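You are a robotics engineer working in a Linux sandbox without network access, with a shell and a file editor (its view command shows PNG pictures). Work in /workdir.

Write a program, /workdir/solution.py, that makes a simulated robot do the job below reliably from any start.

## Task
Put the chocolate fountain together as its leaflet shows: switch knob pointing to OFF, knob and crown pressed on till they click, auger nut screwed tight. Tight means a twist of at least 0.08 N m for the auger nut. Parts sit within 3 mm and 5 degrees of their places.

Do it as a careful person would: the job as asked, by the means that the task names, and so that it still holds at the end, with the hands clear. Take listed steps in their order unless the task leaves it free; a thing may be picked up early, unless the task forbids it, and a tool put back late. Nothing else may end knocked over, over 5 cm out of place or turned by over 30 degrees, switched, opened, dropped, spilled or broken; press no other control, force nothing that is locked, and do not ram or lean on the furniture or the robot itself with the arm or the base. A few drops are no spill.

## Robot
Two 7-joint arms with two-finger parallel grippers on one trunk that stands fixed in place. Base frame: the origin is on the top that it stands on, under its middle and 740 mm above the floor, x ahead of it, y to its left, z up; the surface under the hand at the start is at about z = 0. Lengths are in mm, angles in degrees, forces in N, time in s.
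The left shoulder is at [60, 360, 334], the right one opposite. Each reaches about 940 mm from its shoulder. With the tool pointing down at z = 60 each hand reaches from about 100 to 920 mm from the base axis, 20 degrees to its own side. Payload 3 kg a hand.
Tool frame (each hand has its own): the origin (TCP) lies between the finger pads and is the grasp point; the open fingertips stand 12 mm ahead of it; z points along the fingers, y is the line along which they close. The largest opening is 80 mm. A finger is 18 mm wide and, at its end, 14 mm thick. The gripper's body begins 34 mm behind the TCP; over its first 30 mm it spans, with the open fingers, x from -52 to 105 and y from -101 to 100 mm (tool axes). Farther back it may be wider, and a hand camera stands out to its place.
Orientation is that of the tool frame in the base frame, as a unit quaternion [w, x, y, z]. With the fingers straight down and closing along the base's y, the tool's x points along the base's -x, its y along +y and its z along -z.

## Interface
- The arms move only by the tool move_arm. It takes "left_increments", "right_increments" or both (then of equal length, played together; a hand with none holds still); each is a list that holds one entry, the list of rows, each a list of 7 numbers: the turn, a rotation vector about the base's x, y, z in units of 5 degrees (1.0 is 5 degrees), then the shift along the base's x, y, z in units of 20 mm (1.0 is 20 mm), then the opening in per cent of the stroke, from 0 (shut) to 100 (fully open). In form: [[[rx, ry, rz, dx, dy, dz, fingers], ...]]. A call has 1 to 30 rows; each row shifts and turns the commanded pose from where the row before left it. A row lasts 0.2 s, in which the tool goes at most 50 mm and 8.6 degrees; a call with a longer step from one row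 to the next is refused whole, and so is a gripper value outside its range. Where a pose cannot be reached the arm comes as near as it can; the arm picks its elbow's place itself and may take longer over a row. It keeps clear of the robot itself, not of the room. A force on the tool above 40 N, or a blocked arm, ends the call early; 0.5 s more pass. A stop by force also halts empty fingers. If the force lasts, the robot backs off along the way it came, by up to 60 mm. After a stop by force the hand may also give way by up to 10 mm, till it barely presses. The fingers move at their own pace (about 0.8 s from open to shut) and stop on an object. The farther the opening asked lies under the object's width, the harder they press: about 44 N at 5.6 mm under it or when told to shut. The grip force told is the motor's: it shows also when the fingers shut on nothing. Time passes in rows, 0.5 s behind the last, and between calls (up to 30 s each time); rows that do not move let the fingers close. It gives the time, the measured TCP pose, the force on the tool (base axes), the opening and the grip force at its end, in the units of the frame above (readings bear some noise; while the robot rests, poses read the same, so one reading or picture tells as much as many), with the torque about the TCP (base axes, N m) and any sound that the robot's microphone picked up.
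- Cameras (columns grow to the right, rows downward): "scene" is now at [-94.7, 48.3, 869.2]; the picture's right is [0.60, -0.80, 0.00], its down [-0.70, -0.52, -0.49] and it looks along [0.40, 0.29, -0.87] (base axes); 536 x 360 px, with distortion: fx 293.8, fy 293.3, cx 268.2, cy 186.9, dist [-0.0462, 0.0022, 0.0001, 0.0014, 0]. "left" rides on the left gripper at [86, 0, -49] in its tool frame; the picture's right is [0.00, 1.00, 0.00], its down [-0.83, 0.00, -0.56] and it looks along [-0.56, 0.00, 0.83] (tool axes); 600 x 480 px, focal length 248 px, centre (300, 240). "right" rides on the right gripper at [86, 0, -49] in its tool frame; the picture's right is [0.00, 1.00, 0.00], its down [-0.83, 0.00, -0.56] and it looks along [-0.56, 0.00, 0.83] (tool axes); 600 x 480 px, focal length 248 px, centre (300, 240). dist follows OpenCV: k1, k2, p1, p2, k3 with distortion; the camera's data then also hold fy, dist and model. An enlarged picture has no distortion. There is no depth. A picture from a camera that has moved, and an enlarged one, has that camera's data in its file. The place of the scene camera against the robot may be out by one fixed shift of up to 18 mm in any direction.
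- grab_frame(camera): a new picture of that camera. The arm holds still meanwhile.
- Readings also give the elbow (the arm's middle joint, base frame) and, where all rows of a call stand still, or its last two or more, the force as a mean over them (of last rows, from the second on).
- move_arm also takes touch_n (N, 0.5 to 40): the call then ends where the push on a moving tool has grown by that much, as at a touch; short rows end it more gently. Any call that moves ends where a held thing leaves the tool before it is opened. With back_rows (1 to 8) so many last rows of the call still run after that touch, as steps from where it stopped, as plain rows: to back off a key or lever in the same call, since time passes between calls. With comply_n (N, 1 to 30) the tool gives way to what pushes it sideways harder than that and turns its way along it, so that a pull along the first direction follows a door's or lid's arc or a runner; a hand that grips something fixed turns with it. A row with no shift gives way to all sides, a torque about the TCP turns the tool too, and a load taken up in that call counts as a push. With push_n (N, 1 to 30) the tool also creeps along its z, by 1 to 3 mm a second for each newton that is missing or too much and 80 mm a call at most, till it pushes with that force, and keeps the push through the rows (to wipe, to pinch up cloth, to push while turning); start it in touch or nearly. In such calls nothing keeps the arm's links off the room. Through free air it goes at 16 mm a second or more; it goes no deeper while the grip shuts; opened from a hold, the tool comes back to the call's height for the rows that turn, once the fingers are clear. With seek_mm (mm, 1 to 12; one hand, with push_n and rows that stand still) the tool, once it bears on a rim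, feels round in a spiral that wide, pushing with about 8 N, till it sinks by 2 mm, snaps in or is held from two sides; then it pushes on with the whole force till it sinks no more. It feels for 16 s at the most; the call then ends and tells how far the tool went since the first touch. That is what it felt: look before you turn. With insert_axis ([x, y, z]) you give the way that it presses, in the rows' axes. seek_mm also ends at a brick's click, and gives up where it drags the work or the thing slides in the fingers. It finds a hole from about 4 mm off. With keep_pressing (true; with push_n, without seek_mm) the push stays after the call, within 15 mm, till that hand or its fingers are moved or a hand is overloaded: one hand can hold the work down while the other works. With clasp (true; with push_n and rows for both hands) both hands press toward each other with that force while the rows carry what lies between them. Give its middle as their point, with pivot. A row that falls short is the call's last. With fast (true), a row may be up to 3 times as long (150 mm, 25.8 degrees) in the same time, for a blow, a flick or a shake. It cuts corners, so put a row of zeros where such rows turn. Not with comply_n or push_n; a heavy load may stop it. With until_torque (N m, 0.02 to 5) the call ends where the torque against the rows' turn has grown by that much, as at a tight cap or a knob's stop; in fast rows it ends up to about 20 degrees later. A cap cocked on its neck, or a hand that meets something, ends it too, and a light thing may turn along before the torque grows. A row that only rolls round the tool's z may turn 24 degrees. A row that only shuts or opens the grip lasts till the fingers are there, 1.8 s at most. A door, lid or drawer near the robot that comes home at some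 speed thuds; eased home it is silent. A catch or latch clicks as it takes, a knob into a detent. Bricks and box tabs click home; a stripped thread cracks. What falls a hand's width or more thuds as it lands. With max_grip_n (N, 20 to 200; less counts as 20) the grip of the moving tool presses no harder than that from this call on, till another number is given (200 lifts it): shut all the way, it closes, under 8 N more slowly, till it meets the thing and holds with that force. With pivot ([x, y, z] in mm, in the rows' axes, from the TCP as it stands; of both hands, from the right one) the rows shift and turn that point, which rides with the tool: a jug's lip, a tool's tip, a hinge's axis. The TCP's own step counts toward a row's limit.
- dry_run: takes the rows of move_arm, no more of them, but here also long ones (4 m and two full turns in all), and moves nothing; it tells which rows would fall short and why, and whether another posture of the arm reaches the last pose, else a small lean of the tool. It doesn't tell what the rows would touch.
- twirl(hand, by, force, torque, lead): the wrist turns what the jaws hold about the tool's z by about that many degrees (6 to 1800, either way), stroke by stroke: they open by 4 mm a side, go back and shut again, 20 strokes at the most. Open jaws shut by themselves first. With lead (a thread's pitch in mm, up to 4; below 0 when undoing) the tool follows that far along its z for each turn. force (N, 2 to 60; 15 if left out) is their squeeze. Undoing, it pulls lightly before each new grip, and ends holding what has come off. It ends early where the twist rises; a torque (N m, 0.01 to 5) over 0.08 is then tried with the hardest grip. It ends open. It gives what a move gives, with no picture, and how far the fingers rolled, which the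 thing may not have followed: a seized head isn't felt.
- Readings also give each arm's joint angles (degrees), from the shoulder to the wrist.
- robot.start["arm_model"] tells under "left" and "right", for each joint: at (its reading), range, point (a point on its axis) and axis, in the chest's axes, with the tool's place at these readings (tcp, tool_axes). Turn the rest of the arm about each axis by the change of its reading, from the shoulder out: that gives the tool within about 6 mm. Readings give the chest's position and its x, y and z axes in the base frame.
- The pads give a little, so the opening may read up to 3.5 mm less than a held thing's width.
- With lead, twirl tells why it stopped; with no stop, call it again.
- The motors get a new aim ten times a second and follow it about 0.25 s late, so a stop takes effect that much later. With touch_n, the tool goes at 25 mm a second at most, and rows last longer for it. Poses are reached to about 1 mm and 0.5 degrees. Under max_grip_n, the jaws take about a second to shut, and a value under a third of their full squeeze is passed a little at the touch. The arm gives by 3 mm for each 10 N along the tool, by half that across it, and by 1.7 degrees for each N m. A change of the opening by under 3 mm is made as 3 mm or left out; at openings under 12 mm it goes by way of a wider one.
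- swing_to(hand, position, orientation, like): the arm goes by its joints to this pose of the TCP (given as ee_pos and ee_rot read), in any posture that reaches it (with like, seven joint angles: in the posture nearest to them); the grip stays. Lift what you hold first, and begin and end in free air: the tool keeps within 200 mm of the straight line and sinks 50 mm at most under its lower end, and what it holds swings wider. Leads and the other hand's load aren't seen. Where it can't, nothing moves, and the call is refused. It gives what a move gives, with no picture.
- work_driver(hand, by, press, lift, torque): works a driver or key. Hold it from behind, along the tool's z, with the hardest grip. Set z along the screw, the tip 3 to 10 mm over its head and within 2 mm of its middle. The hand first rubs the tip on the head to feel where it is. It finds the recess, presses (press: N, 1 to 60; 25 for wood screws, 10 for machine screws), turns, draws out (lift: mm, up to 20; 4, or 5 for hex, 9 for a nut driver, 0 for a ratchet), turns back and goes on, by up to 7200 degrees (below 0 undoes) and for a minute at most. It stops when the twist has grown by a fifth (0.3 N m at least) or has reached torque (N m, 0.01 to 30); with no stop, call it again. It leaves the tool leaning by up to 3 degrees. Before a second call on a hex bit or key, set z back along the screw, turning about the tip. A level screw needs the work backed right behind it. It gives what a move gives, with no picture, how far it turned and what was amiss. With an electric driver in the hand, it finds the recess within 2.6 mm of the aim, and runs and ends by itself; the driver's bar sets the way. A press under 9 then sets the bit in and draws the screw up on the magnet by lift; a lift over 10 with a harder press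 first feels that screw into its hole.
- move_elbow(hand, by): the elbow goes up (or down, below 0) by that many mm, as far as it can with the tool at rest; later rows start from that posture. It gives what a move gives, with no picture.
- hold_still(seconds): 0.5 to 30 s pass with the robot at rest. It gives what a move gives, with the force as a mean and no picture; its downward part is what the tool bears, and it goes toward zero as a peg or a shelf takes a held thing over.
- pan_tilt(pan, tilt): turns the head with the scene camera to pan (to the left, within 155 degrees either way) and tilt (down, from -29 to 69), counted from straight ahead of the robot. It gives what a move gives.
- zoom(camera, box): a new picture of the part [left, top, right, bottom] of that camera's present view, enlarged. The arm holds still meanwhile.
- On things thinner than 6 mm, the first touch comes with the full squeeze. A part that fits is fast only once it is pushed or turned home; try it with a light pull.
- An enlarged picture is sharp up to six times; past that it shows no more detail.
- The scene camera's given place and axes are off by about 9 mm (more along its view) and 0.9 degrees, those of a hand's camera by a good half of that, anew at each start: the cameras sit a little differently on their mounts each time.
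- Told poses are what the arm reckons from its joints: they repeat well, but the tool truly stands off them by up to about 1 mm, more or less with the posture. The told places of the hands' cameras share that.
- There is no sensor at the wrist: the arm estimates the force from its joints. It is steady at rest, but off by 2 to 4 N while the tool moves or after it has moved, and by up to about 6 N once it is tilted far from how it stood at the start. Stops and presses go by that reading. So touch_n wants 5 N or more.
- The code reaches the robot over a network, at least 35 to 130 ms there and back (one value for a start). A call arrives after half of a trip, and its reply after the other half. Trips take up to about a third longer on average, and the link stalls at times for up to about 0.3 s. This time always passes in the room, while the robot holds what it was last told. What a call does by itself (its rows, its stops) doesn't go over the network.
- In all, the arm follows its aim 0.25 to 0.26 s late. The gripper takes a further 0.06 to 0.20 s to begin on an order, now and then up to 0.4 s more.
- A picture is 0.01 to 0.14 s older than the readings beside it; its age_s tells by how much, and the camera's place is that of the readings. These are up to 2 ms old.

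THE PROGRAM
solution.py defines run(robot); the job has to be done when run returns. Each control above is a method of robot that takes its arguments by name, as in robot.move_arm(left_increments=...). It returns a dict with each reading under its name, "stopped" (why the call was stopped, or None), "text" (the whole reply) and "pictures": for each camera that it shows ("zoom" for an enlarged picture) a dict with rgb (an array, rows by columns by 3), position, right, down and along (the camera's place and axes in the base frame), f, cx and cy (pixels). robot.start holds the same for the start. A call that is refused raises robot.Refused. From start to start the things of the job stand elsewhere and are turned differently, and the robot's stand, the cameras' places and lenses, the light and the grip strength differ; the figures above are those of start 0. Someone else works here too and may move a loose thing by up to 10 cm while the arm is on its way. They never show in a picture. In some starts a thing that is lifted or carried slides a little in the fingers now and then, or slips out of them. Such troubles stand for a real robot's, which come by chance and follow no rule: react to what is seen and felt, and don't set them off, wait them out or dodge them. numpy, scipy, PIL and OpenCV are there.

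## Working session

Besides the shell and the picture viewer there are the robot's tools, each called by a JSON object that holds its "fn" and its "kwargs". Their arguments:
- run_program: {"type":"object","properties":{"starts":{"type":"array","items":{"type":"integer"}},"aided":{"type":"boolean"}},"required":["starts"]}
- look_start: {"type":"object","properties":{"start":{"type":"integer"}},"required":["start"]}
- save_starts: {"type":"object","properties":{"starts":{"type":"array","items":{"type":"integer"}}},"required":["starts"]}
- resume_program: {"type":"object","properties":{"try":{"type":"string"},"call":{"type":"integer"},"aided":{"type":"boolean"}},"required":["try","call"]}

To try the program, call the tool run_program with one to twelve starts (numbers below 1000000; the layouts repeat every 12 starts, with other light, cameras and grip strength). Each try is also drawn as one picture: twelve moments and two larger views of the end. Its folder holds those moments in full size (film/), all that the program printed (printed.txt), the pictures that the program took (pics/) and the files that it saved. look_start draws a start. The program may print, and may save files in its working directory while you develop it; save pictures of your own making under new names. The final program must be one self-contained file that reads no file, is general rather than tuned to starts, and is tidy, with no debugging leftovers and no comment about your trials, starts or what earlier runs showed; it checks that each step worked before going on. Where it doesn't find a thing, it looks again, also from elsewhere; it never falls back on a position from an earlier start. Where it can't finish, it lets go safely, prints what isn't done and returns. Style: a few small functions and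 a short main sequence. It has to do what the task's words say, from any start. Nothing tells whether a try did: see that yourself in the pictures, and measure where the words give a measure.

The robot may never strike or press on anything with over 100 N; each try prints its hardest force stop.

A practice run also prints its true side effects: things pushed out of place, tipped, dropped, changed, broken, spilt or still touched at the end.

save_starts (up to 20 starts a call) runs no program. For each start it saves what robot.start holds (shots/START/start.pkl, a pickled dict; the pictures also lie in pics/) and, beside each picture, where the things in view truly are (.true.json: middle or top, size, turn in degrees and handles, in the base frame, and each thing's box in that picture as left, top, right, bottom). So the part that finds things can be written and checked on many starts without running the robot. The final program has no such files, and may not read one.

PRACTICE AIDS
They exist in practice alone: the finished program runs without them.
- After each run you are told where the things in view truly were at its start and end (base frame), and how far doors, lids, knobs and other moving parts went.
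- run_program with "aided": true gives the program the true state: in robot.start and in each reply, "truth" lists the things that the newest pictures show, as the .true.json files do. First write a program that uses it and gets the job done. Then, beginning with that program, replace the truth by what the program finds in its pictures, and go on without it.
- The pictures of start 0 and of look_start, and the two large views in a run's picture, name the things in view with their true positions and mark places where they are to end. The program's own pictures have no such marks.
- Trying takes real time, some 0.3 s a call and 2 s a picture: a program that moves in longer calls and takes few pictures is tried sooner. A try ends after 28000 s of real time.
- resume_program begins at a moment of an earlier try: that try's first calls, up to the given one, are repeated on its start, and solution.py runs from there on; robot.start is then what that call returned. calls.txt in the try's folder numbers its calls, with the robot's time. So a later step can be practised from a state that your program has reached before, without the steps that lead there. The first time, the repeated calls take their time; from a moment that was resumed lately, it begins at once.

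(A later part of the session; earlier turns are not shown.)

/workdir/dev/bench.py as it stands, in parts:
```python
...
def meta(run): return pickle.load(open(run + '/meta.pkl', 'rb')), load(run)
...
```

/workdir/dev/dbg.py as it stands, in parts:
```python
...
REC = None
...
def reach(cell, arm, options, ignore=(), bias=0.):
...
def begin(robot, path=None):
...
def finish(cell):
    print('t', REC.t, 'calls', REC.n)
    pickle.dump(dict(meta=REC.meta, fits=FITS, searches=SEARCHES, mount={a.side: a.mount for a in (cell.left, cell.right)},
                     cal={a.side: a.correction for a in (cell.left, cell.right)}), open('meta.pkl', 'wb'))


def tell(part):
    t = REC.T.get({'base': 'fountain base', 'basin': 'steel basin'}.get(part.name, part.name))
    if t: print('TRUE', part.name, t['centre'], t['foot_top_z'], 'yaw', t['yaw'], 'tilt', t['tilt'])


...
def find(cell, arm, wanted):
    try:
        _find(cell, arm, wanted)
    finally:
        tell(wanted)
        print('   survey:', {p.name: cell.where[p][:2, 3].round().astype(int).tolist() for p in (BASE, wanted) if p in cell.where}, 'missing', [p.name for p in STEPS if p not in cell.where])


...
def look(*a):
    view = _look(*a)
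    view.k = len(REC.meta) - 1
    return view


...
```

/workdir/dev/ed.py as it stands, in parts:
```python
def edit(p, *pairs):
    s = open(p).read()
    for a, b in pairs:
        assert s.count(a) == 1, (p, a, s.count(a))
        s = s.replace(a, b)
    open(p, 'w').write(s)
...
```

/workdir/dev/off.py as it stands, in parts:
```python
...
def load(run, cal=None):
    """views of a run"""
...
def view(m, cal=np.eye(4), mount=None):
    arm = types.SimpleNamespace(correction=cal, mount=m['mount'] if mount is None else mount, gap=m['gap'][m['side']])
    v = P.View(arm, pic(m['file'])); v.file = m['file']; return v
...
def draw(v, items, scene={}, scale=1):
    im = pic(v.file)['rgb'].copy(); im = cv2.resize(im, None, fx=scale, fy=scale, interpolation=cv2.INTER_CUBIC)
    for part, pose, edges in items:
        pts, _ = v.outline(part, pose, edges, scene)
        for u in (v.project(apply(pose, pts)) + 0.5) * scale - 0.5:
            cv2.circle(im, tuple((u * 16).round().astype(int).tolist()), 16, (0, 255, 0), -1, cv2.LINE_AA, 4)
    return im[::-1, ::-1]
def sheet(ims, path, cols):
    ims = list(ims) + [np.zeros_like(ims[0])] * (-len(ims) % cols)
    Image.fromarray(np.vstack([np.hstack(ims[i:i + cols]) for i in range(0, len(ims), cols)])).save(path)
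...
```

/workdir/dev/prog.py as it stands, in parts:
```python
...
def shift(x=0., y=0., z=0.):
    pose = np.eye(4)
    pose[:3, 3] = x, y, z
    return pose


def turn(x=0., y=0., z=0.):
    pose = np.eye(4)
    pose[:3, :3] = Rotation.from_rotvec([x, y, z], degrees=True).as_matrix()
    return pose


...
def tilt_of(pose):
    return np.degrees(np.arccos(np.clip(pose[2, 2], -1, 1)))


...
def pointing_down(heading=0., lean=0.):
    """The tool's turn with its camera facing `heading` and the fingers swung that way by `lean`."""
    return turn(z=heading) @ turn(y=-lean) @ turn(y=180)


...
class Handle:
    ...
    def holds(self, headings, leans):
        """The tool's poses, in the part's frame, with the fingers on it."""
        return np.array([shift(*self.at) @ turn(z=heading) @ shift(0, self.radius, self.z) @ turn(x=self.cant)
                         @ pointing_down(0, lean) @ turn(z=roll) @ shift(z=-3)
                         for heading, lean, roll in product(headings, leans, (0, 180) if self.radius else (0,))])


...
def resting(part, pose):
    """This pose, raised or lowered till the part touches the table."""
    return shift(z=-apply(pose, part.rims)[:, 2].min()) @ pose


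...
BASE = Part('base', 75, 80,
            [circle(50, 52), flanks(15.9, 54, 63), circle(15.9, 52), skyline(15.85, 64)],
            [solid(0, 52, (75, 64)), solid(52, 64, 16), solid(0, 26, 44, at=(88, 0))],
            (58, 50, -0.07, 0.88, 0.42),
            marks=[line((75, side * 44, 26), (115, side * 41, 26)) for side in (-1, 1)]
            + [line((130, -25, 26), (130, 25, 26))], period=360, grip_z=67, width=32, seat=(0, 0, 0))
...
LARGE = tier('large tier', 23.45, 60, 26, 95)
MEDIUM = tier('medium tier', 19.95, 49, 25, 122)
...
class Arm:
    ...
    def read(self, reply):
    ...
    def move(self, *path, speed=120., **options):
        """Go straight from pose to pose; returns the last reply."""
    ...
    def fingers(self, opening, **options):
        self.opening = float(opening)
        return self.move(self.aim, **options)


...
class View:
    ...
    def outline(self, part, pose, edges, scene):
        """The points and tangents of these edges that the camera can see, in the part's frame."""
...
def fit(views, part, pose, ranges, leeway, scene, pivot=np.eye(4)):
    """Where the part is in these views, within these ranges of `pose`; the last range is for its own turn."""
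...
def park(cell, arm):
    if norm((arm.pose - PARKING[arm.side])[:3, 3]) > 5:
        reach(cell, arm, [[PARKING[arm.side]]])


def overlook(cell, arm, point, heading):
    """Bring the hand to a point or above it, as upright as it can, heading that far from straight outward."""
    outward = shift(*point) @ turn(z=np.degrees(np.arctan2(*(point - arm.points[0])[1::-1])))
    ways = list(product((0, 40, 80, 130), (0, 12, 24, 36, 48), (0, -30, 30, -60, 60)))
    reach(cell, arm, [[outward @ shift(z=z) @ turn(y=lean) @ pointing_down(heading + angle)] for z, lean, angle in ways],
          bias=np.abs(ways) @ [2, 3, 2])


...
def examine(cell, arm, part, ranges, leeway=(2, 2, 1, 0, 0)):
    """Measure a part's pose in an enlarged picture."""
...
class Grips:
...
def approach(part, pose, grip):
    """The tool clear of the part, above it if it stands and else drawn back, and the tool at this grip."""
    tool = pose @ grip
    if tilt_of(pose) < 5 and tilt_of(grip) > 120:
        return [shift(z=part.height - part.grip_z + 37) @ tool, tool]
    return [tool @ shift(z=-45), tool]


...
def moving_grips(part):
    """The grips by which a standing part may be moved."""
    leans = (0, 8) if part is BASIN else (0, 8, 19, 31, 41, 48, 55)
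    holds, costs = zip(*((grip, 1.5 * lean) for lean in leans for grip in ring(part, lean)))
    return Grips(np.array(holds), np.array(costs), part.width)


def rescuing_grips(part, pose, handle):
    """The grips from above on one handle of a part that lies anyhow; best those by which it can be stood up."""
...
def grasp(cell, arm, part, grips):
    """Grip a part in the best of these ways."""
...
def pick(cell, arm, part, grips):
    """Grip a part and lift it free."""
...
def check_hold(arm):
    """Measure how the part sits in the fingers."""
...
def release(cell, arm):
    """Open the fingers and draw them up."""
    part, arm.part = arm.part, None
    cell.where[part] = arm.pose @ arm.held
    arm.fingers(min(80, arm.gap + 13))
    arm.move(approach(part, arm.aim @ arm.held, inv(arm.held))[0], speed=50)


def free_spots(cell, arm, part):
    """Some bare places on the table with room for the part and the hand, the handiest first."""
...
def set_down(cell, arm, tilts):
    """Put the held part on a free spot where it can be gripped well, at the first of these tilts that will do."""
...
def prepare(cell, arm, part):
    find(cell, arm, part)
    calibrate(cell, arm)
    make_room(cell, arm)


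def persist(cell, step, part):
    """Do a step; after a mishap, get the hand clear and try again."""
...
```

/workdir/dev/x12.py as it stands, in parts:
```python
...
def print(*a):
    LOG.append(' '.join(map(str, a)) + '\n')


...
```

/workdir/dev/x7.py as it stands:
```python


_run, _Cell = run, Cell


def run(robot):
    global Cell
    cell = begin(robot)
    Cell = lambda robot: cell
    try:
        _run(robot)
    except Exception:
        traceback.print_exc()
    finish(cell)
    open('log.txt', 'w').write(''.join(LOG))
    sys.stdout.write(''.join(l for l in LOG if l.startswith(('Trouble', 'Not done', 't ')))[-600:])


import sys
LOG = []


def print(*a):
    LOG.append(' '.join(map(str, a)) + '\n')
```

```bash
cd /workdir; cat dev/t31.py
```

```text
# planner-only recovery scenarios: python3 t31.py SEED0 N [part-substring] [class]
from mock import *
from prog import *
import prog, os
LOG = []
prog.examine = lambda *a, **k: None
prog.check_hold = lambda *a: None
def fingers(s, o, **k):
    s.gap = s.opening - 13 if o == 0 else o; s.opening = o
Arm.fingers = fingers
_reach, _route = prog.reach, prog.route
def route(cell, arm, goal):
    way = _route(cell, arm, goal)
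    if way is None: LOG.append('noroute')
    elif not arm.can_move(*arm.links(way)[0]): LOG.append('short')
    return way
def reach(cell, arm, options, *a, **k):
    i = _reach(cell, arm, options, *a, **k); LOG.append(f'{arm.side[0] * (arm.side == "right")}{180 - tilt_of(arm.pose):.0f}'); return i
prog.reach, prog.route = reach, route
LYING = {TOWER: 98, AUGER: 90, NUT: 70, KNOB: 90, CROWN: 90}
def settle(part, pose):
    t = tilt_of(pose)
    if t < 80 and t <= part.steady + 1: return upright(pose, 0)
    return pose
def find(cell, arm, part):
    LOG.append(f'[down t{tilt_of(cell.where[part]):.0f}]'); cell.where[part] = settle(part, cell.where[part]); arm.opening = 80; _reach(cell, arm, [[LOOKOUTS[2]]])
prog.find = find
_grasp = prog.grasp
def grasp(cell, arm, part, grips):
    _grasp(cell, arm, part, grips); LOG.append(f'(w{grips.width:.0f} rel{tilt_of(turn(x=180) @ arm.held):.0f})')
prog.grasp = grasp
def cloud(part, pose):
    return apply(pose, np.array([(x + dx, y + dy, z) for x, y, low, high, *radii in part.solids for z, radius in zip((low, high), radii) for dx, dy in zip(*polar(radius, np.arange(0, 360, 20)))]))
def scenario(seed, only='', cls=None):
    rng = np.random.default_rng(seed)
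    parts = [p for p in STEPS if only in p.name]; part = parts[rng.integers(len(parts))]
    k = [48, 49, 50, 51, 53, 54, 55, 56, 57, 58, 59][rng.integers(11)]
    r, c = restore(f'/workdir/runs/040_start{k}/ck_{part.name.replace(" ", "_")}_held.pkl', k % 12); r.verbose = False; r.state['stopped'] = None; arm = c.left
    a, b = arm.pose[:2, 3].copy(), c.where[BASE][:2, 3]; arm.part = None; arm.opening = 80
    kinds = ['up'] + ['lying'] * 2 * (part in (TOWER, AUGER, NUT)) + ['over'] * (part not in (TOWER, AUGER, BASIN))
    kind = cls or kinds[rng.integers(len(kinds))]
    while True:
        xy = a + min(1, rng.uniform(0, 1.5)) * (b - a) + rng.normal(0, 75, 2)
        pose = resting(part, shift(*xy) @ turn(z=rng.uniform(0, 360)) @ turn(y={'up': 0, 'lying': LYING.get(part), 'over': 180}[kind]) @ turn(z=rng.uniform(0, 360)) @ shift(z=-part.height / 2))
        pts = cloud(part, pose)
        if (pts[:, 0] - pts[:, 2] * 0.73 < 492).all() and norm(pts[:, :2] - [60, 360], axis=1).min() > 100 and pts[:, 1].min() > 110 and min(o.distances(p, pts).min() for o, p in c.where.items()) > 1 \
           and all(norm(xy - p[:2, 3]) > o.radius for o, p in c.where.items()): break
    _reach(c, arm, [[LOOKOUTS[2]]]); c.where[part] = pose; LOG.clear()
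    return c, arm, part, f'{seed} s{k} {part.name} {kind} {xy.round()} ax{np.degrees(np.arctan2(pose[1, 2], pose[0, 2])) * (kind == "lying"):.0f}'
if __name__ == '__main__':
  for seed in range(int(sys.argv[1]), int(sys.argv[1]) + int(sys.argv[2])):
    c, arm, part, tag = scenario(seed, *sys.argv[3:]); t0 = time.time()
    try: fetch(c, arm, part); feed(c, arm); res = 'OK'
    except Stuck as e: res = 'FAIL ' + str(e)
    print(res, tag, ' '.join(LOG), f'{time.time() - t0:.0f}s', flush=True)
```

```bash
cd /workdir/dev; cat off.py; cat ed.py; cat build.sh; cat mock.py
```

```text
import pickle, json, glob, sys, time, types, os, numpy as np, cv2
sys.path.insert(0, '/workdir/dev')
import prog as P
from prog import shift, turn, apply, inv, norm
from PIL import Image
from scipy.spatial.transform import Rotation
np.set_printoptions(precision=2, suppress=True, linewidth=190)
def pic(png):
    d = json.load(open(png[:-4] + '.json')); d['rgb'] = np.array(Image.open(png).convert('RGB')); return d
def load(run, cal=None):
    """views of a run"""
    meta = pickle.load(open(run + '/meta.pkl', 'rb'))
    files = [f for f in sorted(glob.glob(run + '/pics/*.png')) if '/000_' not in f]
    extra = {}
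    if isinstance(meta, dict): extra, meta = meta, meta['meta']
    files = files[len(files) - len(meta):]
    out = []
    for f, m in zip(files, meta):
        side = m['side']
        if 'mount' in extra: mount = extra['mount'][side]
        else:
            c = P.camera_pose(pic(run + f'/pics/000_{side}.png'))
            k = int(run.split('start')[-1])
            mount = None
        out.append(dict(m, file=f, mount=mount))
    return out
def view(m, cal=np.eye(4), mount=None):
    arm = types.SimpleNamespace(correction=cal, mount=m['mount'] if mount is None else mount, gap=m['gap'][m['side']])
    v = P.View(arm, pic(m['file'])); v.file = m['file']; return v
NAMES = {'base': 'fountain base', 'basin': 'steel basin'}
def true_pose(T, part):
    t = T[NAMES.get(part.name, part.name)]; x, y, z = t['centre']
    if part is P.BASE: return shift(x, y) @ turn(z=t['yaw'] - 90) @ shift(-27.5)
    return shift(x, y, t['foot_top_z'][0]) @ turn(z=t['yaw'] - 90) @ shift(9. * (part is P.TOWER))
def truths(ms):
    T = {}
    for m in ms:
        for t in m['truth'] or []: T[t['name']] = t
    return T
def draw(v, items, scene={}, scale=1):
    im = pic(v.file)['rgb'].copy(); im = cv2.resize(im, None, fx=scale, fy=scale, interpolation=cv2.INTER_CUBIC)
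    for part, pose, edges in items:
        pts, _ = v.outline(part, pose, edges, scene)
        for u in (v.project(apply(pose, pts)) + 0.5) * scale - 0.5:
            cv2.circle(im, tuple((u * 16).round().astype(int).tolist()), 16, (0, 255, 0), -1, cv2.LINE_AA, 4)
    return im[::-1, ::-1]
def sheet(ims, path, cols):
    ims = list(ims) + [np.zeros_like(ims[0])] * (-len(ims) % cols)
    Image.fromarray(np.vstack([np.hstack(ims[i:i + cols]) for i in range(0, len(ims), cols)])).save(path)
RUNS = ['/workdir/runs/009_start0'] + sorted(glob.glob('/workdir/runs/010_*'))
def survey_run(run):
    ms = load(run)
    mount = inv(shift(325, 480, 325) @ P.pointing_down(0, -20)) @ P.camera_pose(pic(ms[1]['file']))
    for m in ms: m['mount'] = mount
    return ms
def edit(p, *pairs):
    s = open(p).read()
    for a, b in pairs:
        assert s.count(a) == 1, (p, a, s.count(a))
        s = s.replace(a, b)
    open(p, 'w').write(s)
def between(p, a, b, new):
    s = open(p).read(); i = s.index(a); j = s.index(b, i); open(p, 'w').write(s[:i] + new + s[j:])
#!/bin/bash
# dev/build.sh [extra dev files...] : concatenates the sources (and dev files) into solution.py
cd /workdir
cat src/[0-9]*.py "$@" > solution.py
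cat src/[0-9]*.py > dev/prog.py
python3 -m pyflakes solution.py 2>/dev/null; python3 -c "import ast;ast.parse(open('solution.py').read())"; wc -l solution.py
import pickle, json, glob, sys, time, numpy as np
sys.path.insert(0, '/workdir/dev')
import prog as P
from scipy.spatial.transform import Rotation
np.set_printoptions(precision=1, suppress=True, linewidth=170)
class Mock:
    class Refused(Exception): pass
    def __init__(s, k):
        s.start = pickle.load(open(f'/workdir/shots/{k}/start.pkl', 'rb'))
        s.state = dict(s.start); s.kin = {side: P.Arm(s, side) for side in ('left', 'right')}; s.calls = 0; s.verbose = True
    def put(s, side, pose, q):
        x, y, z, w = Rotation.from_matrix(pose[:3, :3]).as_quat()
        s.state.update({side + '_ee_pos': pose[:3, 3].tolist(), side + '_ee_rot': [w, x, y, z], side + '_joint angles': list(q)})
        s.kin[side].read(s.state); s.calls += 1
        return dict(s.state)
    def swing_to(s, hand, position, orientation, like):
        pose = P.shift(*position); w, x, y, z = orientation; pose[:3, :3] = Rotation.from_quat([x, y, z, w]).as_matrix()
        if s.verbose: print('  swing', hand, np.array(position), np.array(like))
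        return s.put(hand, pose, like)
    def play(s, kw):
        side = 'left' if 'left_increments' in kw else 'right'; a = s.kin[side]; pose, q, ok = a.pose.copy(), a.joints[None], True
        for r in kw[side + '_increments'][0]:
            pose[:3, :3] = P.turn(*np.array(r[:3]) * 5)[:3, :3] @ pose[:3, :3]; pose[:3, 3] += np.array(r[3:6]) * 20
            q = q.copy(); q[0, 2] *= 0.97
            q, arr = a.solve(pose[None], q, 10); ok &= bool(arr[0])
        return side, pose, q[0], ok
    def dry_run(s, **kw): return {'text': 'in reach' if s.play(kw)[3] else 'short'}
    def move_arm(s, **kw): return s.put(*s.play(kw)[:3])
def truth(k):
    T = {}
    for f in glob.glob(f'/workdir/shots/{k}/pics/*.true.json'):
        for t in json.load(open(f))['things']: T[t['name']] = t
    return T
BY = {p.name: p for p in vars(P).values() if isinstance(p, P.Part)}
def restore(path, k=0):
    st = pickle.load(open(path, 'rb')); r = Mock(k); r.start = st['start']; r.state = dict(r.start)
    r.kin = {side: P.Arm(r, side) for side in ('left', 'right')}
    c = P.Cell(r)
    for a in (c.left, c.right):
        vars(a).update(st['arms'][a.side]); a.part = BY.get(a.part); r.put(a.side, a.pose, a.joints)
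    c.where = {BY[k]: v for k, v in st['where'].items()}; c.mounted = [BY[k] for k in st['mounted']]
    for v in st['views']:
        view = P.View.__new__(P.View); vars(view).update({k: (x.astype(np.float32) if getattr(x, 'ndim', 0) == 3 else x) for k, x in v.items()}); c.views.append(view)
    return r, c
def why(cell, arm, q, ignore=()):
    upper, lower = arm.balls(q[None]); x, y, z, radius = np.moveaxis(lower[0], 1, 0); out = {}
    foot, slope = P.LEAFLETS[0], np.radians(P.LEAFLETS[1])
    G = {'leaf': np.maximum((foot - x) * np.sin(slope) + z * np.cos(slope), z - 280), 'neigh': np.maximum(y - P.NEIGHBOUR[0], z - P.NEIGHBOUR[1]),
         'table': np.where(np.arange(len(z)) < len(P.HAND) + 6, z - 4, np.inf)}
    posts = [('trunk', 0, 0, 900, 60)] + [(f'ped{i}', *arm.points[0, :2], *step) for i, step in enumerate(P.PEDESTAL)]
    posts += [(f'{part.name}{i}', *P.apply(pose, np.array([[at_x, at_y, top]]))[0], max(radii[:2]))
              for part, pose in cell.where.items() if part not in ignore for i, (at_x, at_y, _, top, *radii) in enumerate(part.solids)]
    for n, px, py, top, size in posts: G[n] = np.hypot(np.maximum(np.hypot(x - px, y - py) - size, 0), np.maximum(z - top, 0))
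    res = [(round(float((g - radius).min()), 1), n, int((g - radius).argmin()) - 6) for n, g in G.items()]
    other = cell.left if arm is cell.right else cell.right
    res += [(round(float(P.ball_gaps(lower[:, 4:], upper[:, :4])[0]), 1), 'own', 0),
            (round(float(P.ball_gaps(np.concatenate([upper, lower], 1), np.concatenate(other.balls(other.joints[None]), 1))[0]), 1), 'other', 0)]
    return sorted(res)[:3]
```

```bash
cd /workdir; python3 - <<'E'
import pickle,glob,numpy as np
# pictures in which a tier is in the fingers with a small gap or tilted
for f in sorted(glob.glob('runs/04[1-9]*/meta.pkl')+glob.glob('runs/05*/meta.pkl')):
    m=pickle.load(open(f,'rb'))
    out=[]
    for k,e in enumerate(m['meta']):
        t=e['truth'] or []
        for th in (t['things'] if isinstance(t,dict) else t):
            g=e['gap'].get(e['side'],80)
            if 'tier' in th['name'] and th['tilt']>8 and 0.8<g<42 and th['foot_top_z'][1]>45:
                out.append(f"k{k}/n{e['n']}{e['key'][0]} {th['name'][0]} g{g} t{th['tilt']}")
    if out: print(f.split('/')[1],' | '.join(out[:14]))
E
```

```text
049_start80 k79/n347z m g8.7 t71 | k80/n351z m g8.7 t56 | k81/n355z m g8.5 t71 | k82/n359z m g8.1 t56 | k83/n363z m g8.1 t72 | k84/n366z m g7.8 t56
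049_start81 k113/n495z s g38.2 t43
049_start82 k94/n409z s g4.2 t36 | k95/n413z s g4.2 t36 | k96/n417z s g4.2 t36 | k97/n420z s g4.2 t36
049_start83 k131/n584z s g4.6 t71 | k132/n588z s g4.6 t24 | k133/n592z s g4.6 t24 | k134/n596z s g4.4 t24 | k135/n600z s g4.0 t24 | k136/n603z s g4.0 t23
052_start118 k55/n244z l g4.8 t127 | k61/n277z l g13.9 t153 | k62/n278l l g13.9 t153 | k63/n282z l g3.4 t76 | k64/n283l l g3.4 t76
052_start120 k105/n467z l g11.2 t155 | k106/n468l l g11.2 t155 | k107/n471z l g3.7 t22 | k108/n472l l g3.7 t22
052_start121 k162/n743z s g8.5 t149 | k163/n744l s g8.5 t149 | k169/n778z s g7.9 t134 | k170/n779l s g7.9 t134 | k171/n784z s g7.9 t60 | k172/n796z s g38.5 t60
```

```bash
cd /workdir; dev/build.sh dev/dbg.py dev/x7.py >/dev/null; cd dev; cat > t50.py <<'E'
# brute-force in-hand pose of rim-pinched tiers
from off import *
import prog
CASES = [('049_start80',79,P.MEDIUM),('049_start80',80,P.MEDIUM),('049_start82',94,P.SMALL),('049_start83',131,P.SMALL),('049_start83',132,P.SMALL),
         ('052_start118',55,P.LARGE),('052_start118',61,P.LARGE),('052_start118',63,P.LARGE),('052_start120',105,P.LARGE),('052_start120',107,P.LARGE),
         ('052_start121',162,P.SMALL),('052_start121',169,P.SMALL)]
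def get(r,k):
    run='/workdir/runs/'+r; M=pickle.load(open(run+'/meta.pkl','rb')); m=load(run)[k]
    return view(m, M['cal'][m['side']]), m
if __name__=='__main__':
  ims=[]; res={}
  for r,k,part in CASES:
    v,m=get(r,k)
    t=[t for t in m['truth'] if t['name']==part.name][0]
    mid=shift(z=part.height/2); best=[]
    for heading in range(0,360,15):
        pose=shift(*t['centre'])@turn(z=heading)@turn(y=t['tilt'])@inv(mid)
        pose,share=P.fit([v],part,pose,[3,3,3,8,3,0],[1,1,1,2,2],{},mid)
        best.append((share*min(60,len(v.outline(part,pose,part.edges,{})[0])),share,pose))
    _,share,pose=max(best,key=lambda b:b[0]); held=inv(v.tool)@pose; res[r,k]=held
    g=inv(held); c=(g@[0,0,3,1])[:3]; n=g[:3,1]; rad=np.r_[c[:2]/norm(c[:2]),0]; n=n*np.sign(n[2])
    print(r,k,part.name,'gap',v.gap,'share %.2f'%share,'pad centre r %.1f (rim-%.1f) z %.1f'%(norm(c[:2]),part.radius-norm(c[:2]),c[2]),'slope %.0f'%np.degrees(np.arctan2(n@rad,n[2])),'tang %.0f'%np.degrees(np.arcsin(n@np.cross([0,0,1],rad))),'middle in tool',(held@mid)[:3,3].round())
    ims.append(draw(v,[(part,pose,part.edges)],{},0.66))
  sheet(ims,'/workdir/v/a.png',4); pickle.dump(res,open('pinch.pkl','wb'))
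E
export OMP_NUM_THREADS=1 OPENBLAS_NUM_THREADS=1; time python3 t50.py
```

```text
049_start80 79 medium tier gap 8.7 share 0.91 pad centre r 32.8 (rim-16.2) z 8.2 slope 35 tang 0 middle in tool [-20.  15.  24.]
049_start80 80 medium tier gap 8.7 share 0.95 pad centre r 32.1 (rim-16.9) z 8.9 slope 35 tang 0 middle in tool [-20.  16.  23.]
049_start82 94 small tier gap 4.2 share 0.92 pad centre r 29.7 (rim-8.3) z 4.7 slope 33 tang 0 middle in tool [-18.  10.  26.]
049_start83 131 small tier gap 4.6 share 0.98 pad centre r 28.0 (rim-10.0) z 7.0 slope 35 tang 1 middle in tool [-16.  12.  23.]
049_start83 132 small tier gap 4.6 share 1.00 pad centre r 29.4 (rim-8.6) z 6.1 slope 36 tang 1 middle in tool [-17.  12.  24.]
052_start118 55 large tier gap 4.8 share 0.79 pad centre r 54.1 (rim-5.9) z 4.8 slope 33 tang -0 middle in tool [-39.  23.  34.]
052_start118 61 large tier gap 13.9 share 0.99 pad centre r 49.5 (rim-10.5) z 3.2 slope 62 tang -3 middle in tool [-21.  39.  27.]
052_start118 63 large tier gap 3.4 share 0.86 pad centre r 59.8 (rim-0.2) z -1.6 slope 50 tang -1 middle in tool [-23.  36.  47.]
052_start120 105 large tier gap 11.2 share 0.95 pad centre r 52.4 (rim-7.6) z 1.9 slope 65 tang -6 middle in tool [-18.  42.  30.]
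052_start120 107 large tier gap 3.7 share 0.90 pad centre r 59.0 (rim-1.0) z -0.0 slope 49 tang 1 middle in tool [-32.  36.  39.]
052_start121 162 small tier gap 8.5 share 0.53 pad centre r 329.2 (rim--291.2) z -186.7 slope 72 tang -5 middle in tool [-185. -250.  229.]
052_start121 169 small tier gap 7.9 share 0.00 pad centre r 38.6 (rim--0.6) z -450.0 slope -49 tang -40 middle in tool [135. 257. 364.]
real	0m33.140s
user	0m32.566s
sys	0m0.361s
```

View /workdir/v/a.png

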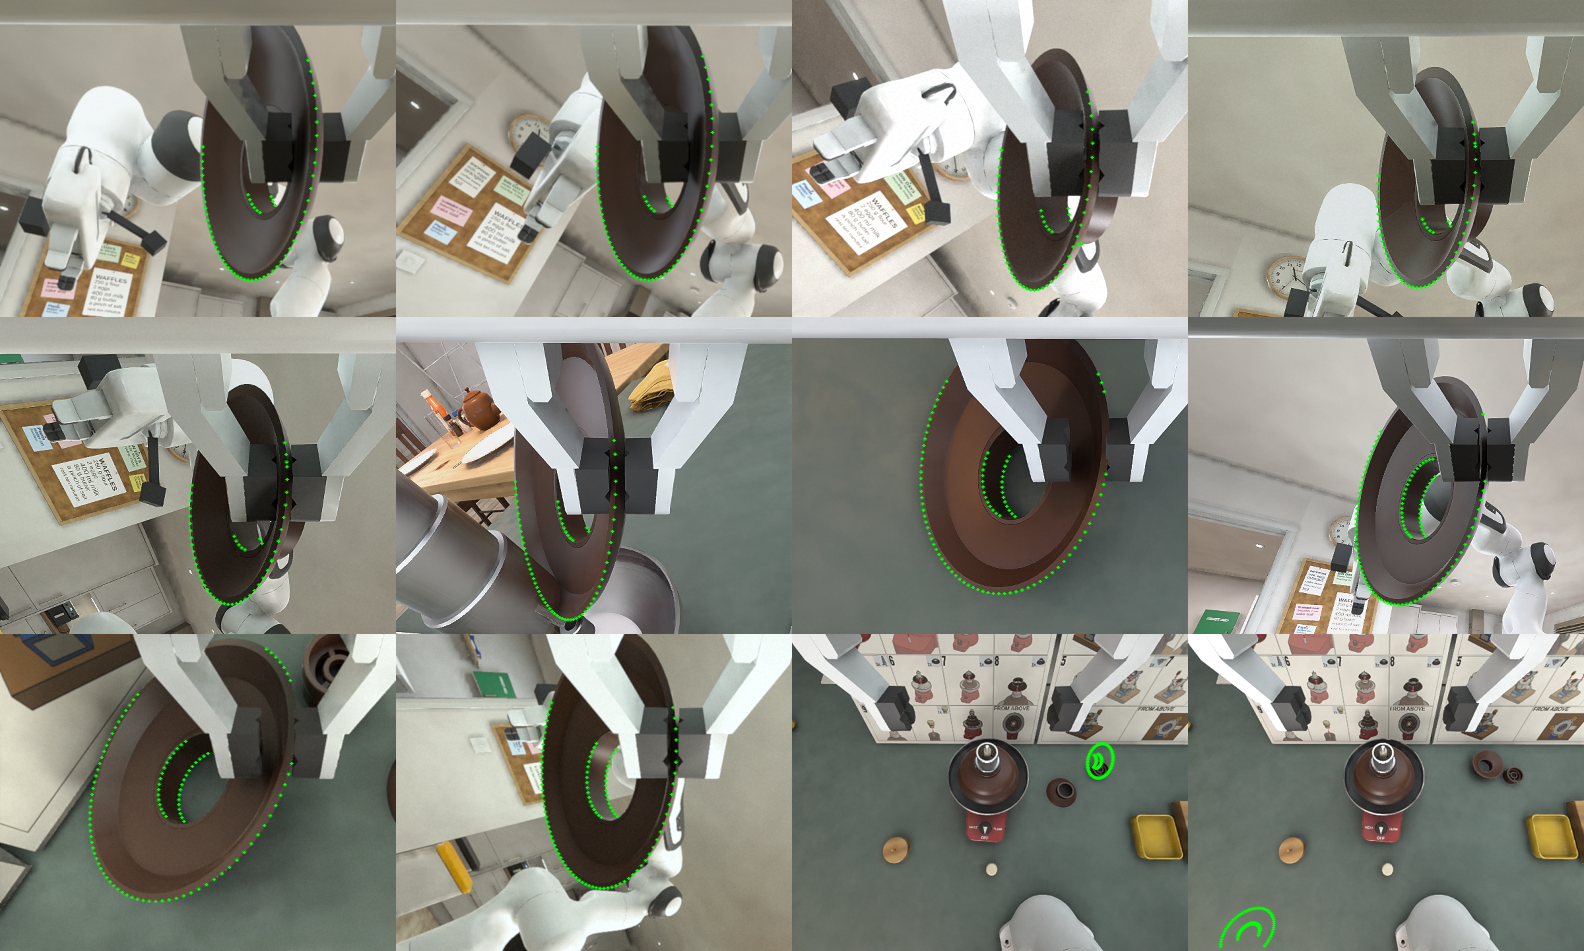

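```bash
cd /workdir; cat > dev/x14.py <<'E'


# practice only: flips a tier and tries grips on it
import sys
LOG = []


def print(*a):
    LOG.append(' '.join(map(str, a)) + '\n')


def flip(cell, arm, part):
    g = moving_grips(part)
    keep = g.costs > 1.5 * 40
    pick(cell, arm, part, Grips(g.holds[keep], g.costs[keep], g.width))
    check_hold(arm)
    set_down(cell, arm, [112, 120])
    arm.fingers(80)
    overlook(cell, arm, cell.where[part][:3, 3] + [0, 0, 150], 0)
    look(arm)
    t = REC.T[part.name]
    tell(part)
    cell.where[part] = shift(*t['centre']) @ turn(y=t['tilt']) @ shift(z=-part.height / 2)
    examine(cell, arm, part, [5, 5, 0, 0, 0, 0], (2, 2, 0, 0, 0))


def watch(arm, part, times):
    for wait in times:
        if wait:
            arm.read(arm.robot.hold_still(seconds=wait))
        look(arm)
        t = REC.T.get(part.name)
        print(f'   t={REC.t} k={len(REC.meta) - 1} gap {arm.gap} grip {REC.last["left_grip_force"]} tcp {arm.pose[:3, 3]} part {t["centre"]} tilt {t["tilt"]}')


def put_back(cell, arm, part, start, opening):
    arm.move(start, speed=30, touch_n=6)
    arm.part = None
    arm.fingers(opening)
    arm.move(shift(z=60) @ arm.aim, speed=50)
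    look(arm)
    t = REC.T[part.name]
    tell(part)
    cell.where[part] = shift(*t['centre']) @ turn(y=t['tilt']) @ shift(z=-part.height / 2)


def run(robot):
    cell = begin(robot)
    arm = cell.left
    try:
        park(cell, cell.right)
        prepare(cell, arm, BASE)
        for part in (LARGE, MEDIUM):
            flip(cell, arm, part)
            print('--- inside out', part.name)
            arm.fingers(0)
            tools = [shift(*cell.where[part][:2, 3], 15) @ pointing_down(h) for h in range(0, 360, 20)]
            i = reach(cell, arm, [[shift(z=50) @ tool, tool] for tool in tools], [part])
            arm.move(tools[i], speed=20, touch_n=7)
            watch(arm, part, [0])
            arm.fingers(32)
            watch(arm, part, [0])
            arm.move(shift(z=80) @ arm.aim, speed=40)
            watch(arm, part, [0, 5, 20])
            put_back(cell, arm, part, tools[i], 0)
            for lean in 0, 1:
                print('--- bore to rim', part.name, lean)
                if tilt_of(cell.where[part]) < 170:
                    break
                g = rescuing_grips(part, cell.where[part], part.handles[1])
                if not lean:
                    g.costs = 2 * np.degrees(np.arccos(g.holds[:, 2, 2].clip(-1, 1)))
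                grasp(cell, arm, part, g)
                print('   closed', arm.gap, 'lean', 180 - tilt_of(arm.pose))
                start, arm.part = arm.aim, None
                arm.move(shift(z=130) @ arm.aim, speed=70)
                watch(arm, part, [0, 3, 10, 20])
                arm.move(shift(x=50, z=20) @ start, speed=30, touch_n=5)
                put_back(cell, arm, part, arm.aim, 50)
    except Exception:
        LOG.append(traceback.format_exc())
    finish(cell)
    open('log.txt', 'w').write(''.join(LOG))
    sys.stdout.write(''.join(l[:170].rstrip() + '\n' for l in LOG if not any(w in l for w in ('plan-q', '=== check', 'fit#')))[-5500:])
E
dev/build.sh dev/dbg.py dev/x14.py
```

```text
1750 solution.py
```

{"fn": "run_program", "kwargs": {"starts": [124], "aided": true}}

```text
start 124: the program ran to its end; ended at 52 s after 35 calls; force stops 0; side effects: cf large is still touched; picture: runs/053_start124/film.png
truly, at the start (base frame, mm): fountain base middle [350.0, 479.0, 40.0], turned -96.0 degrees; steel basin middle [385.0, 690.0, 22.0], turned -65.0 degrees; auger middle [233.0, 641.0, 79.0], turned -64.0 degrees; large tier middle [400.0, 310.0, 13.0], turned -90.0 degrees; medium tier middle [263.0, 315.0, 13.0], turned -80.0 degrees; small tier middle [310.0, 195.0, 12.0], turned -90.0 degrees; switch knob middle [168.0, 284.0, 9.0], turned -39.0 degrees; crown middle [446.0, 157.0, 9.0], turned -67.0 degrees; thumb nut middle [309.0, -76.0, 123.0], turned -90.0 degrees; pump leaflet middle [589.0, 140.0, 133.0], turned -90.0 degrees; thumb nut middle [265.0, 1.0, 123.0], turned -90.0 degrees; clamp ring middle [265.0, -39.0, 116.0], turned -90.0 degrees; pump housing middle [265.0, -67.0, 97.0], turned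 -90.0 degrees; fountain leaflet middle [589.0, 570.0, 133.0], turned -90.0 degrees; thumb nut middle [221.0, -76.0, 123.0], turned -90.0 degrees; drying stand middle [233.0, 641.0, 12.0], turned -84.0 degrees
truly, at the end (base frame, mm): fountain base middle [350.0, 479.0, 40.0], turned -96.0 degrees; steel basin middle [385.0, 690.0, 22.0], turned -65.0 degrees; auger middle [233.0, 641.0, 79.0], turned -64.0 degrees; tower middle [139.0, 680.0, 65.0], turned -16.0 degrees; large tier middle [400.0, 310.0, 47.0], turned -90.0 degrees; medium tier middle [263.0, 315.0, 13.0], turned -80.0 degrees; small tier middle [310.0, 195.0, 12.0], turned -90.0 degrees; switch knob middle [168.0, 284.0, 9.0], turned -39.0 degrees; crown middle [446.0, 157.0, 9.0], turned -67.0 degrees; auger nut middle [194.0, 561.0, 12.0], turned -106.0 degrees; pump leaflet middle [589.0, 140.0, 133.0], turned -90.0 degrees; scrap tray middle [255.0, 100.0, 11.0], turned -90.0 degrees; fountain leaflet middle [589.0, 570.0, 133.0], turned -90.0 degrees; thumb nut middle [309.0, -76.0, 123.0], turned -90.0 degrees; thumb nut middle [265.0, 1.0, 123.0], turned -90.0 degrees; thumb nut middle [221.0, -76.0, 123.0], turned -90.0 degrees
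TRUE base [350.0, 479.0, 40.0] [0.0, 80.0] yaw -96.0 tilt 0
   survey: {'base': [376, 470]} missing []
Traceback (most recent call last):
  File "solution.py", line 1720, in run
    flip(cell, arm, part)
    ~~~~^^^^^^^^^^^^^^^^^
  File "solution.py", line 1683, in flip
t 51.7 calls 35
```

```bash
cd /workdir; PYTHONPATH=dev python3 - <<'E'
from ed import *
edit('dev/x14.py',("    set_down(cell, arm, [112, 120])\n","""    grip = inv(arm.held)
    axis = np.cross(grip[:3, 2], [0, 0, -1])
    places = [shift(*spot) @ turn(z=angle) for spot in free_spots(cell, arm, part) for angle in range(0, 360, 30)]
    poses = [shift(z=4) @ place @ resting(part, turn(*118 * axis / norm(axis))) for place in places]
    chains = [[shift(z=40) @ pose @ grip, *approach(part, pose, grip)[::-1]] for pose in poses]
    i = reach(cell, arm, chains, bias=np.arange(len(places)) / 2)
    arm.move(chains[i][1], speed=25, touch_n=8)
    release(cell, arm)
"""))
E
dev/build.sh dev/dbg.py dev/x14.py
```

```text
1757 solution.py
```

{"fn": "run_program", "kwargs": {"starts": [124], "aided": true}}

```text
start 124: the program ran to its end; ended at 44 s after 30 calls; force stops 0; side effects: none; picture: runs/054_start124/film.png
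truly, at the start (base frame, mm): fountain base middle [350.0, 479.0, 40.0], turned -96.0 degrees; steel basin middle [385.0, 690.0, 22.0], turned -65.0 degrees; auger middle [233.0, 641.0, 79.0], turned -64.0 degrees; large tier middle [400.0, 310.0, 13.0], turned -90.0 degrees; medium tier middle [263.0, 315.0, 13.0], turned -80.0 degrees; small tier middle [310.0, 195.0, 12.0], turned -90.0 degrees; switch knob middle [168.0, 284.0, 9.0], turned -39.0 degrees; crown middle [446.0, 157.0, 9.0], turned -67.0 degrees; thumb nut middle [309.0, -76.0, 123.0], turned -90.0 degrees; pump leaflet middle [589.0, 140.0, 133.0], turned -90.0 degrees; thumb nut middle [265.0, 1.0, 123.0], turned -90.0 degrees; clamp ring middle [265.0, -39.0, 116.0], turned -90.0 degrees; pump housing middle [265.0, -67.0, 97.0], turned -90.0 degrees; fountain leaflet middle [589.0, 570.0, 133.0], turned -90.0 degrees; thumb nut middle [221.0, -76.0, 123.0], turned -90.0 degrees; drying stand middle [233.0, 641.0, 12.0], turned -84.0 degrees
truly, at the end (base frame, mm): fountain base middle [350.0, 479.0, 40.0], turned -96.0 degrees; steel basin middle [385.0, 690.0, 22.0], turned -65.0 degrees; auger middle [233.0, 641.0, 79.0], turned -64.0 degrees; tower middle [139.0, 680.0, 65.0], turned -16.0 degrees; large tier middle [424.0, 328.0, 13.0], turned -90.0 degrees; medium tier middle [263.0, 315.0, 13.0], turned -80.0 degrees; small tier middle [310.0, 195.0, 12.0], turned -90.0 degrees; switch knob middle [168.0, 284.0, 9.0], turned -39.0 degrees; crown middle [446.0, 157.0, 9.0], turned -67.0 degrees; auger nut middle [194.0, 561.0, 12.0], turned -106.0 degrees; pump leaflet middle [589.0, 140.0, 133.0], turned -90.0 degrees; scrap tray middle [255.0, 100.0, 11.0], turned -90.0 degrees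; fountain leaflet middle [589.0, 570.0, 133.0], turned -90.0 degrees; thumb nut middle [265.0, 1.0, 123.0], turned -90.0 degrees; thumb nut middle [309.0, -76.0, 123.0], turned -90.0 degrees; thumb nut middle [221.0, -76.0, 123.0], turned -90.0 degrees
TRUE base [350.0, 479.0, 40.0] [0.0, 80.0] yaw -96.0 tilt 0
   survey: {'base': [376, 470]} missing []
Traceback (most recent call last):
  File "solution.py", line 1727, in run
    flip(cell, arm, part)
    ~~~~^^^^^^^^^^^^^^^^^
  File "solution.py", line 1681, in flip
t 44.3 calls 30
```

```bash
cd /workdir; PYTHONPATH=dev python3 - <<'E'
from ed import *
edit('dev/x14.py',("def flip(cell, arm, part):\n","def flip(cell, arm, part):\n    cell.before = []\n    find(cell, arm, part)\n"),("            flip(cell, arm, part)\n","            persist(cell, flip, part)\n"))
E
dev/build.sh dev/dbg.py dev/x14.py
```

```text
1759 solution.py
```

{"fn": "run_program", "kwargs": {"starts": [124], "aided": true}}

```text
start 124: the program ran to its end; ended at 209 s after 145 calls; force stops 0; side effects: cf large is still touched; picture: runs/055_start124/film.png
truly, at the start (base frame, mm): fountain base middle [350.0, 479.0, 40.0], turned -96.0 degrees; steel basin middle [385.0, 690.0, 22.0], turned -65.0 degrees; auger middle [233.0, 641.0, 79.0], turned -64.0 degrees; large tier middle [400.0, 310.0, 13.0], turned -90.0 degrees; medium tier middle [263.0, 315.0, 13.0], turned -80.0 degrees; small tier middle [310.0, 195.0, 12.0], turned -90.0 degrees; switch knob middle [168.0, 284.0, 9.0], turned -39.0 degrees; crown middle [446.0, 157.0, 9.0], turned -67.0 degrees; thumb nut middle [309.0, -76.0, 123.0], turned -90.0 degrees; pump leaflet middle [589.0, 140.0, 133.0], turned -90.0 degrees; thumb nut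 middle [265.0, 1.0, 123.0], turned -90.0 degrees; clamp ring middle [265.0, -39.0, 116.0], turned -90.0 degrees; pump housing middle [265.0, -67.0, 97.0], turned -90.0 degrees; fountain leaflet middle [589.0, 570.0, 133.0], turned -90.0 degrees; thumb nut middle [221.0, -76.0, 123.0], turned -90.0 degrees; drying stand middle [233.0, 641.0, 12.0], turned -84.0 degrees
truly, at the end (base frame, mm): fountain base middle [350.0, 479.0, 40.0], turned -96.0 degrees; steel basin middle [385.0, 690.0, 22.0], turned -65.0 degrees; auger middle [233.0, 641.0, 79.0], turned -64.0 degrees; tower middle [139.0, 680.0, 65.0], turned -16.0 degrees; large tier middle [402.0, 315.0, 46.0], turned -89.0 degrees; medium tier middle [263.0, 315.0, 13.0], turned -80.0 degrees; small tier middle [310.0, 195.0, 12.0], turned -90.0 degrees; switch knob middle [168.0, 284.0, 9.0], turned -39.0 degrees; crown middle [446.0, 157.0, 9.0], turned -67.0 degrees; auger nut middle [194.0, 561.0, 12.0], turned -106.0 degrees; pump leaflet middle [589.0, 140.0, 133.0], turned -90.0 degrees; scrap tray middle [255.0, 100.0, 11.0], turned -90.0 degrees; fountain leaflet middle [589.0, 570.0, 133.0], turned -90.0 degrees; thumb nut middle [309.0, -76.0, 123.0], turned -90.0 degrees; thumb nut middle [265.0, 1.0, 123.0], turned -90.0 degrees; drying stand middle [233.0, 641.0, 12.0], turned -84.0 degrees
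TRUE base [350.0, 479.0, 40.0] [0.0, 80.0] yaw -96.0 tilt 0
   survey: {'base': [376, 470]} missing []
TRUE large tier [400.0, 310.0, 13.0] [0.0, 26.0] yaw -90.0 tilt 0
   survey: {'base': [379, 476], 'large tier': [400, 310]} missing []
Trouble: the left arm cannot reach the place.
TRUE large tier [400.0, 311.0, 13.0] [0.0, 26.0] yaw -90.0 tilt 0
   survey: {'base': [379, 476], 'large tier': [401, 310]} missing []
Trouble: the left arm cannot reach the place.
TRUE large tier [400.0, 311.0, 13.0] [0.0, 26.0] yaw -90.0 tilt 0
   survey: {'base': [379, 476], 'large tier': [400, 311]} missing []
[84] t=120.5 move_arm stopped=stopped in row 6 (left hand): the held thing left the tool z=[402.9, 310.1, 65.6] F=[-0.2, 0.2, 2.9] gap=40.3 {}
Trouble: the large tier slipped out of the fingers.
TRUE large tier [402.0, 313.0, 13.0] [0.0, 26.0] yaw -89.0 tilt 0
   survey: {'base': [379, 476], 'large tier': [402, 312]} missing []
Trouble: the left arm cannot reach the place.
TRUE large tier [401.0, 313.0, 13.0] [0.0, 26.0] yaw -89.0 tilt 0
   survey: {'base': [379, 476], 'large tier': [402, 313]} missing []
Trouble: the left arm cannot reach the place.
TRUE large tier [402.0, 315.0, 13.0] [0.0, 26.0] yaw -89.0 tilt 0
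   survey: {'base': [379, 476], 'large tier': [402, 315]} missing []
Trouble: the left arm cannot reach the place.
Traceback (most recent call last):
  File "solution.py", line 1729, in run
    persist(cell, flip, part)
    ~~~~~~~^^^^^^^^^^^^^^^^^^
  File "solution.py", line 1422, in
t 209.0 calls 145
```

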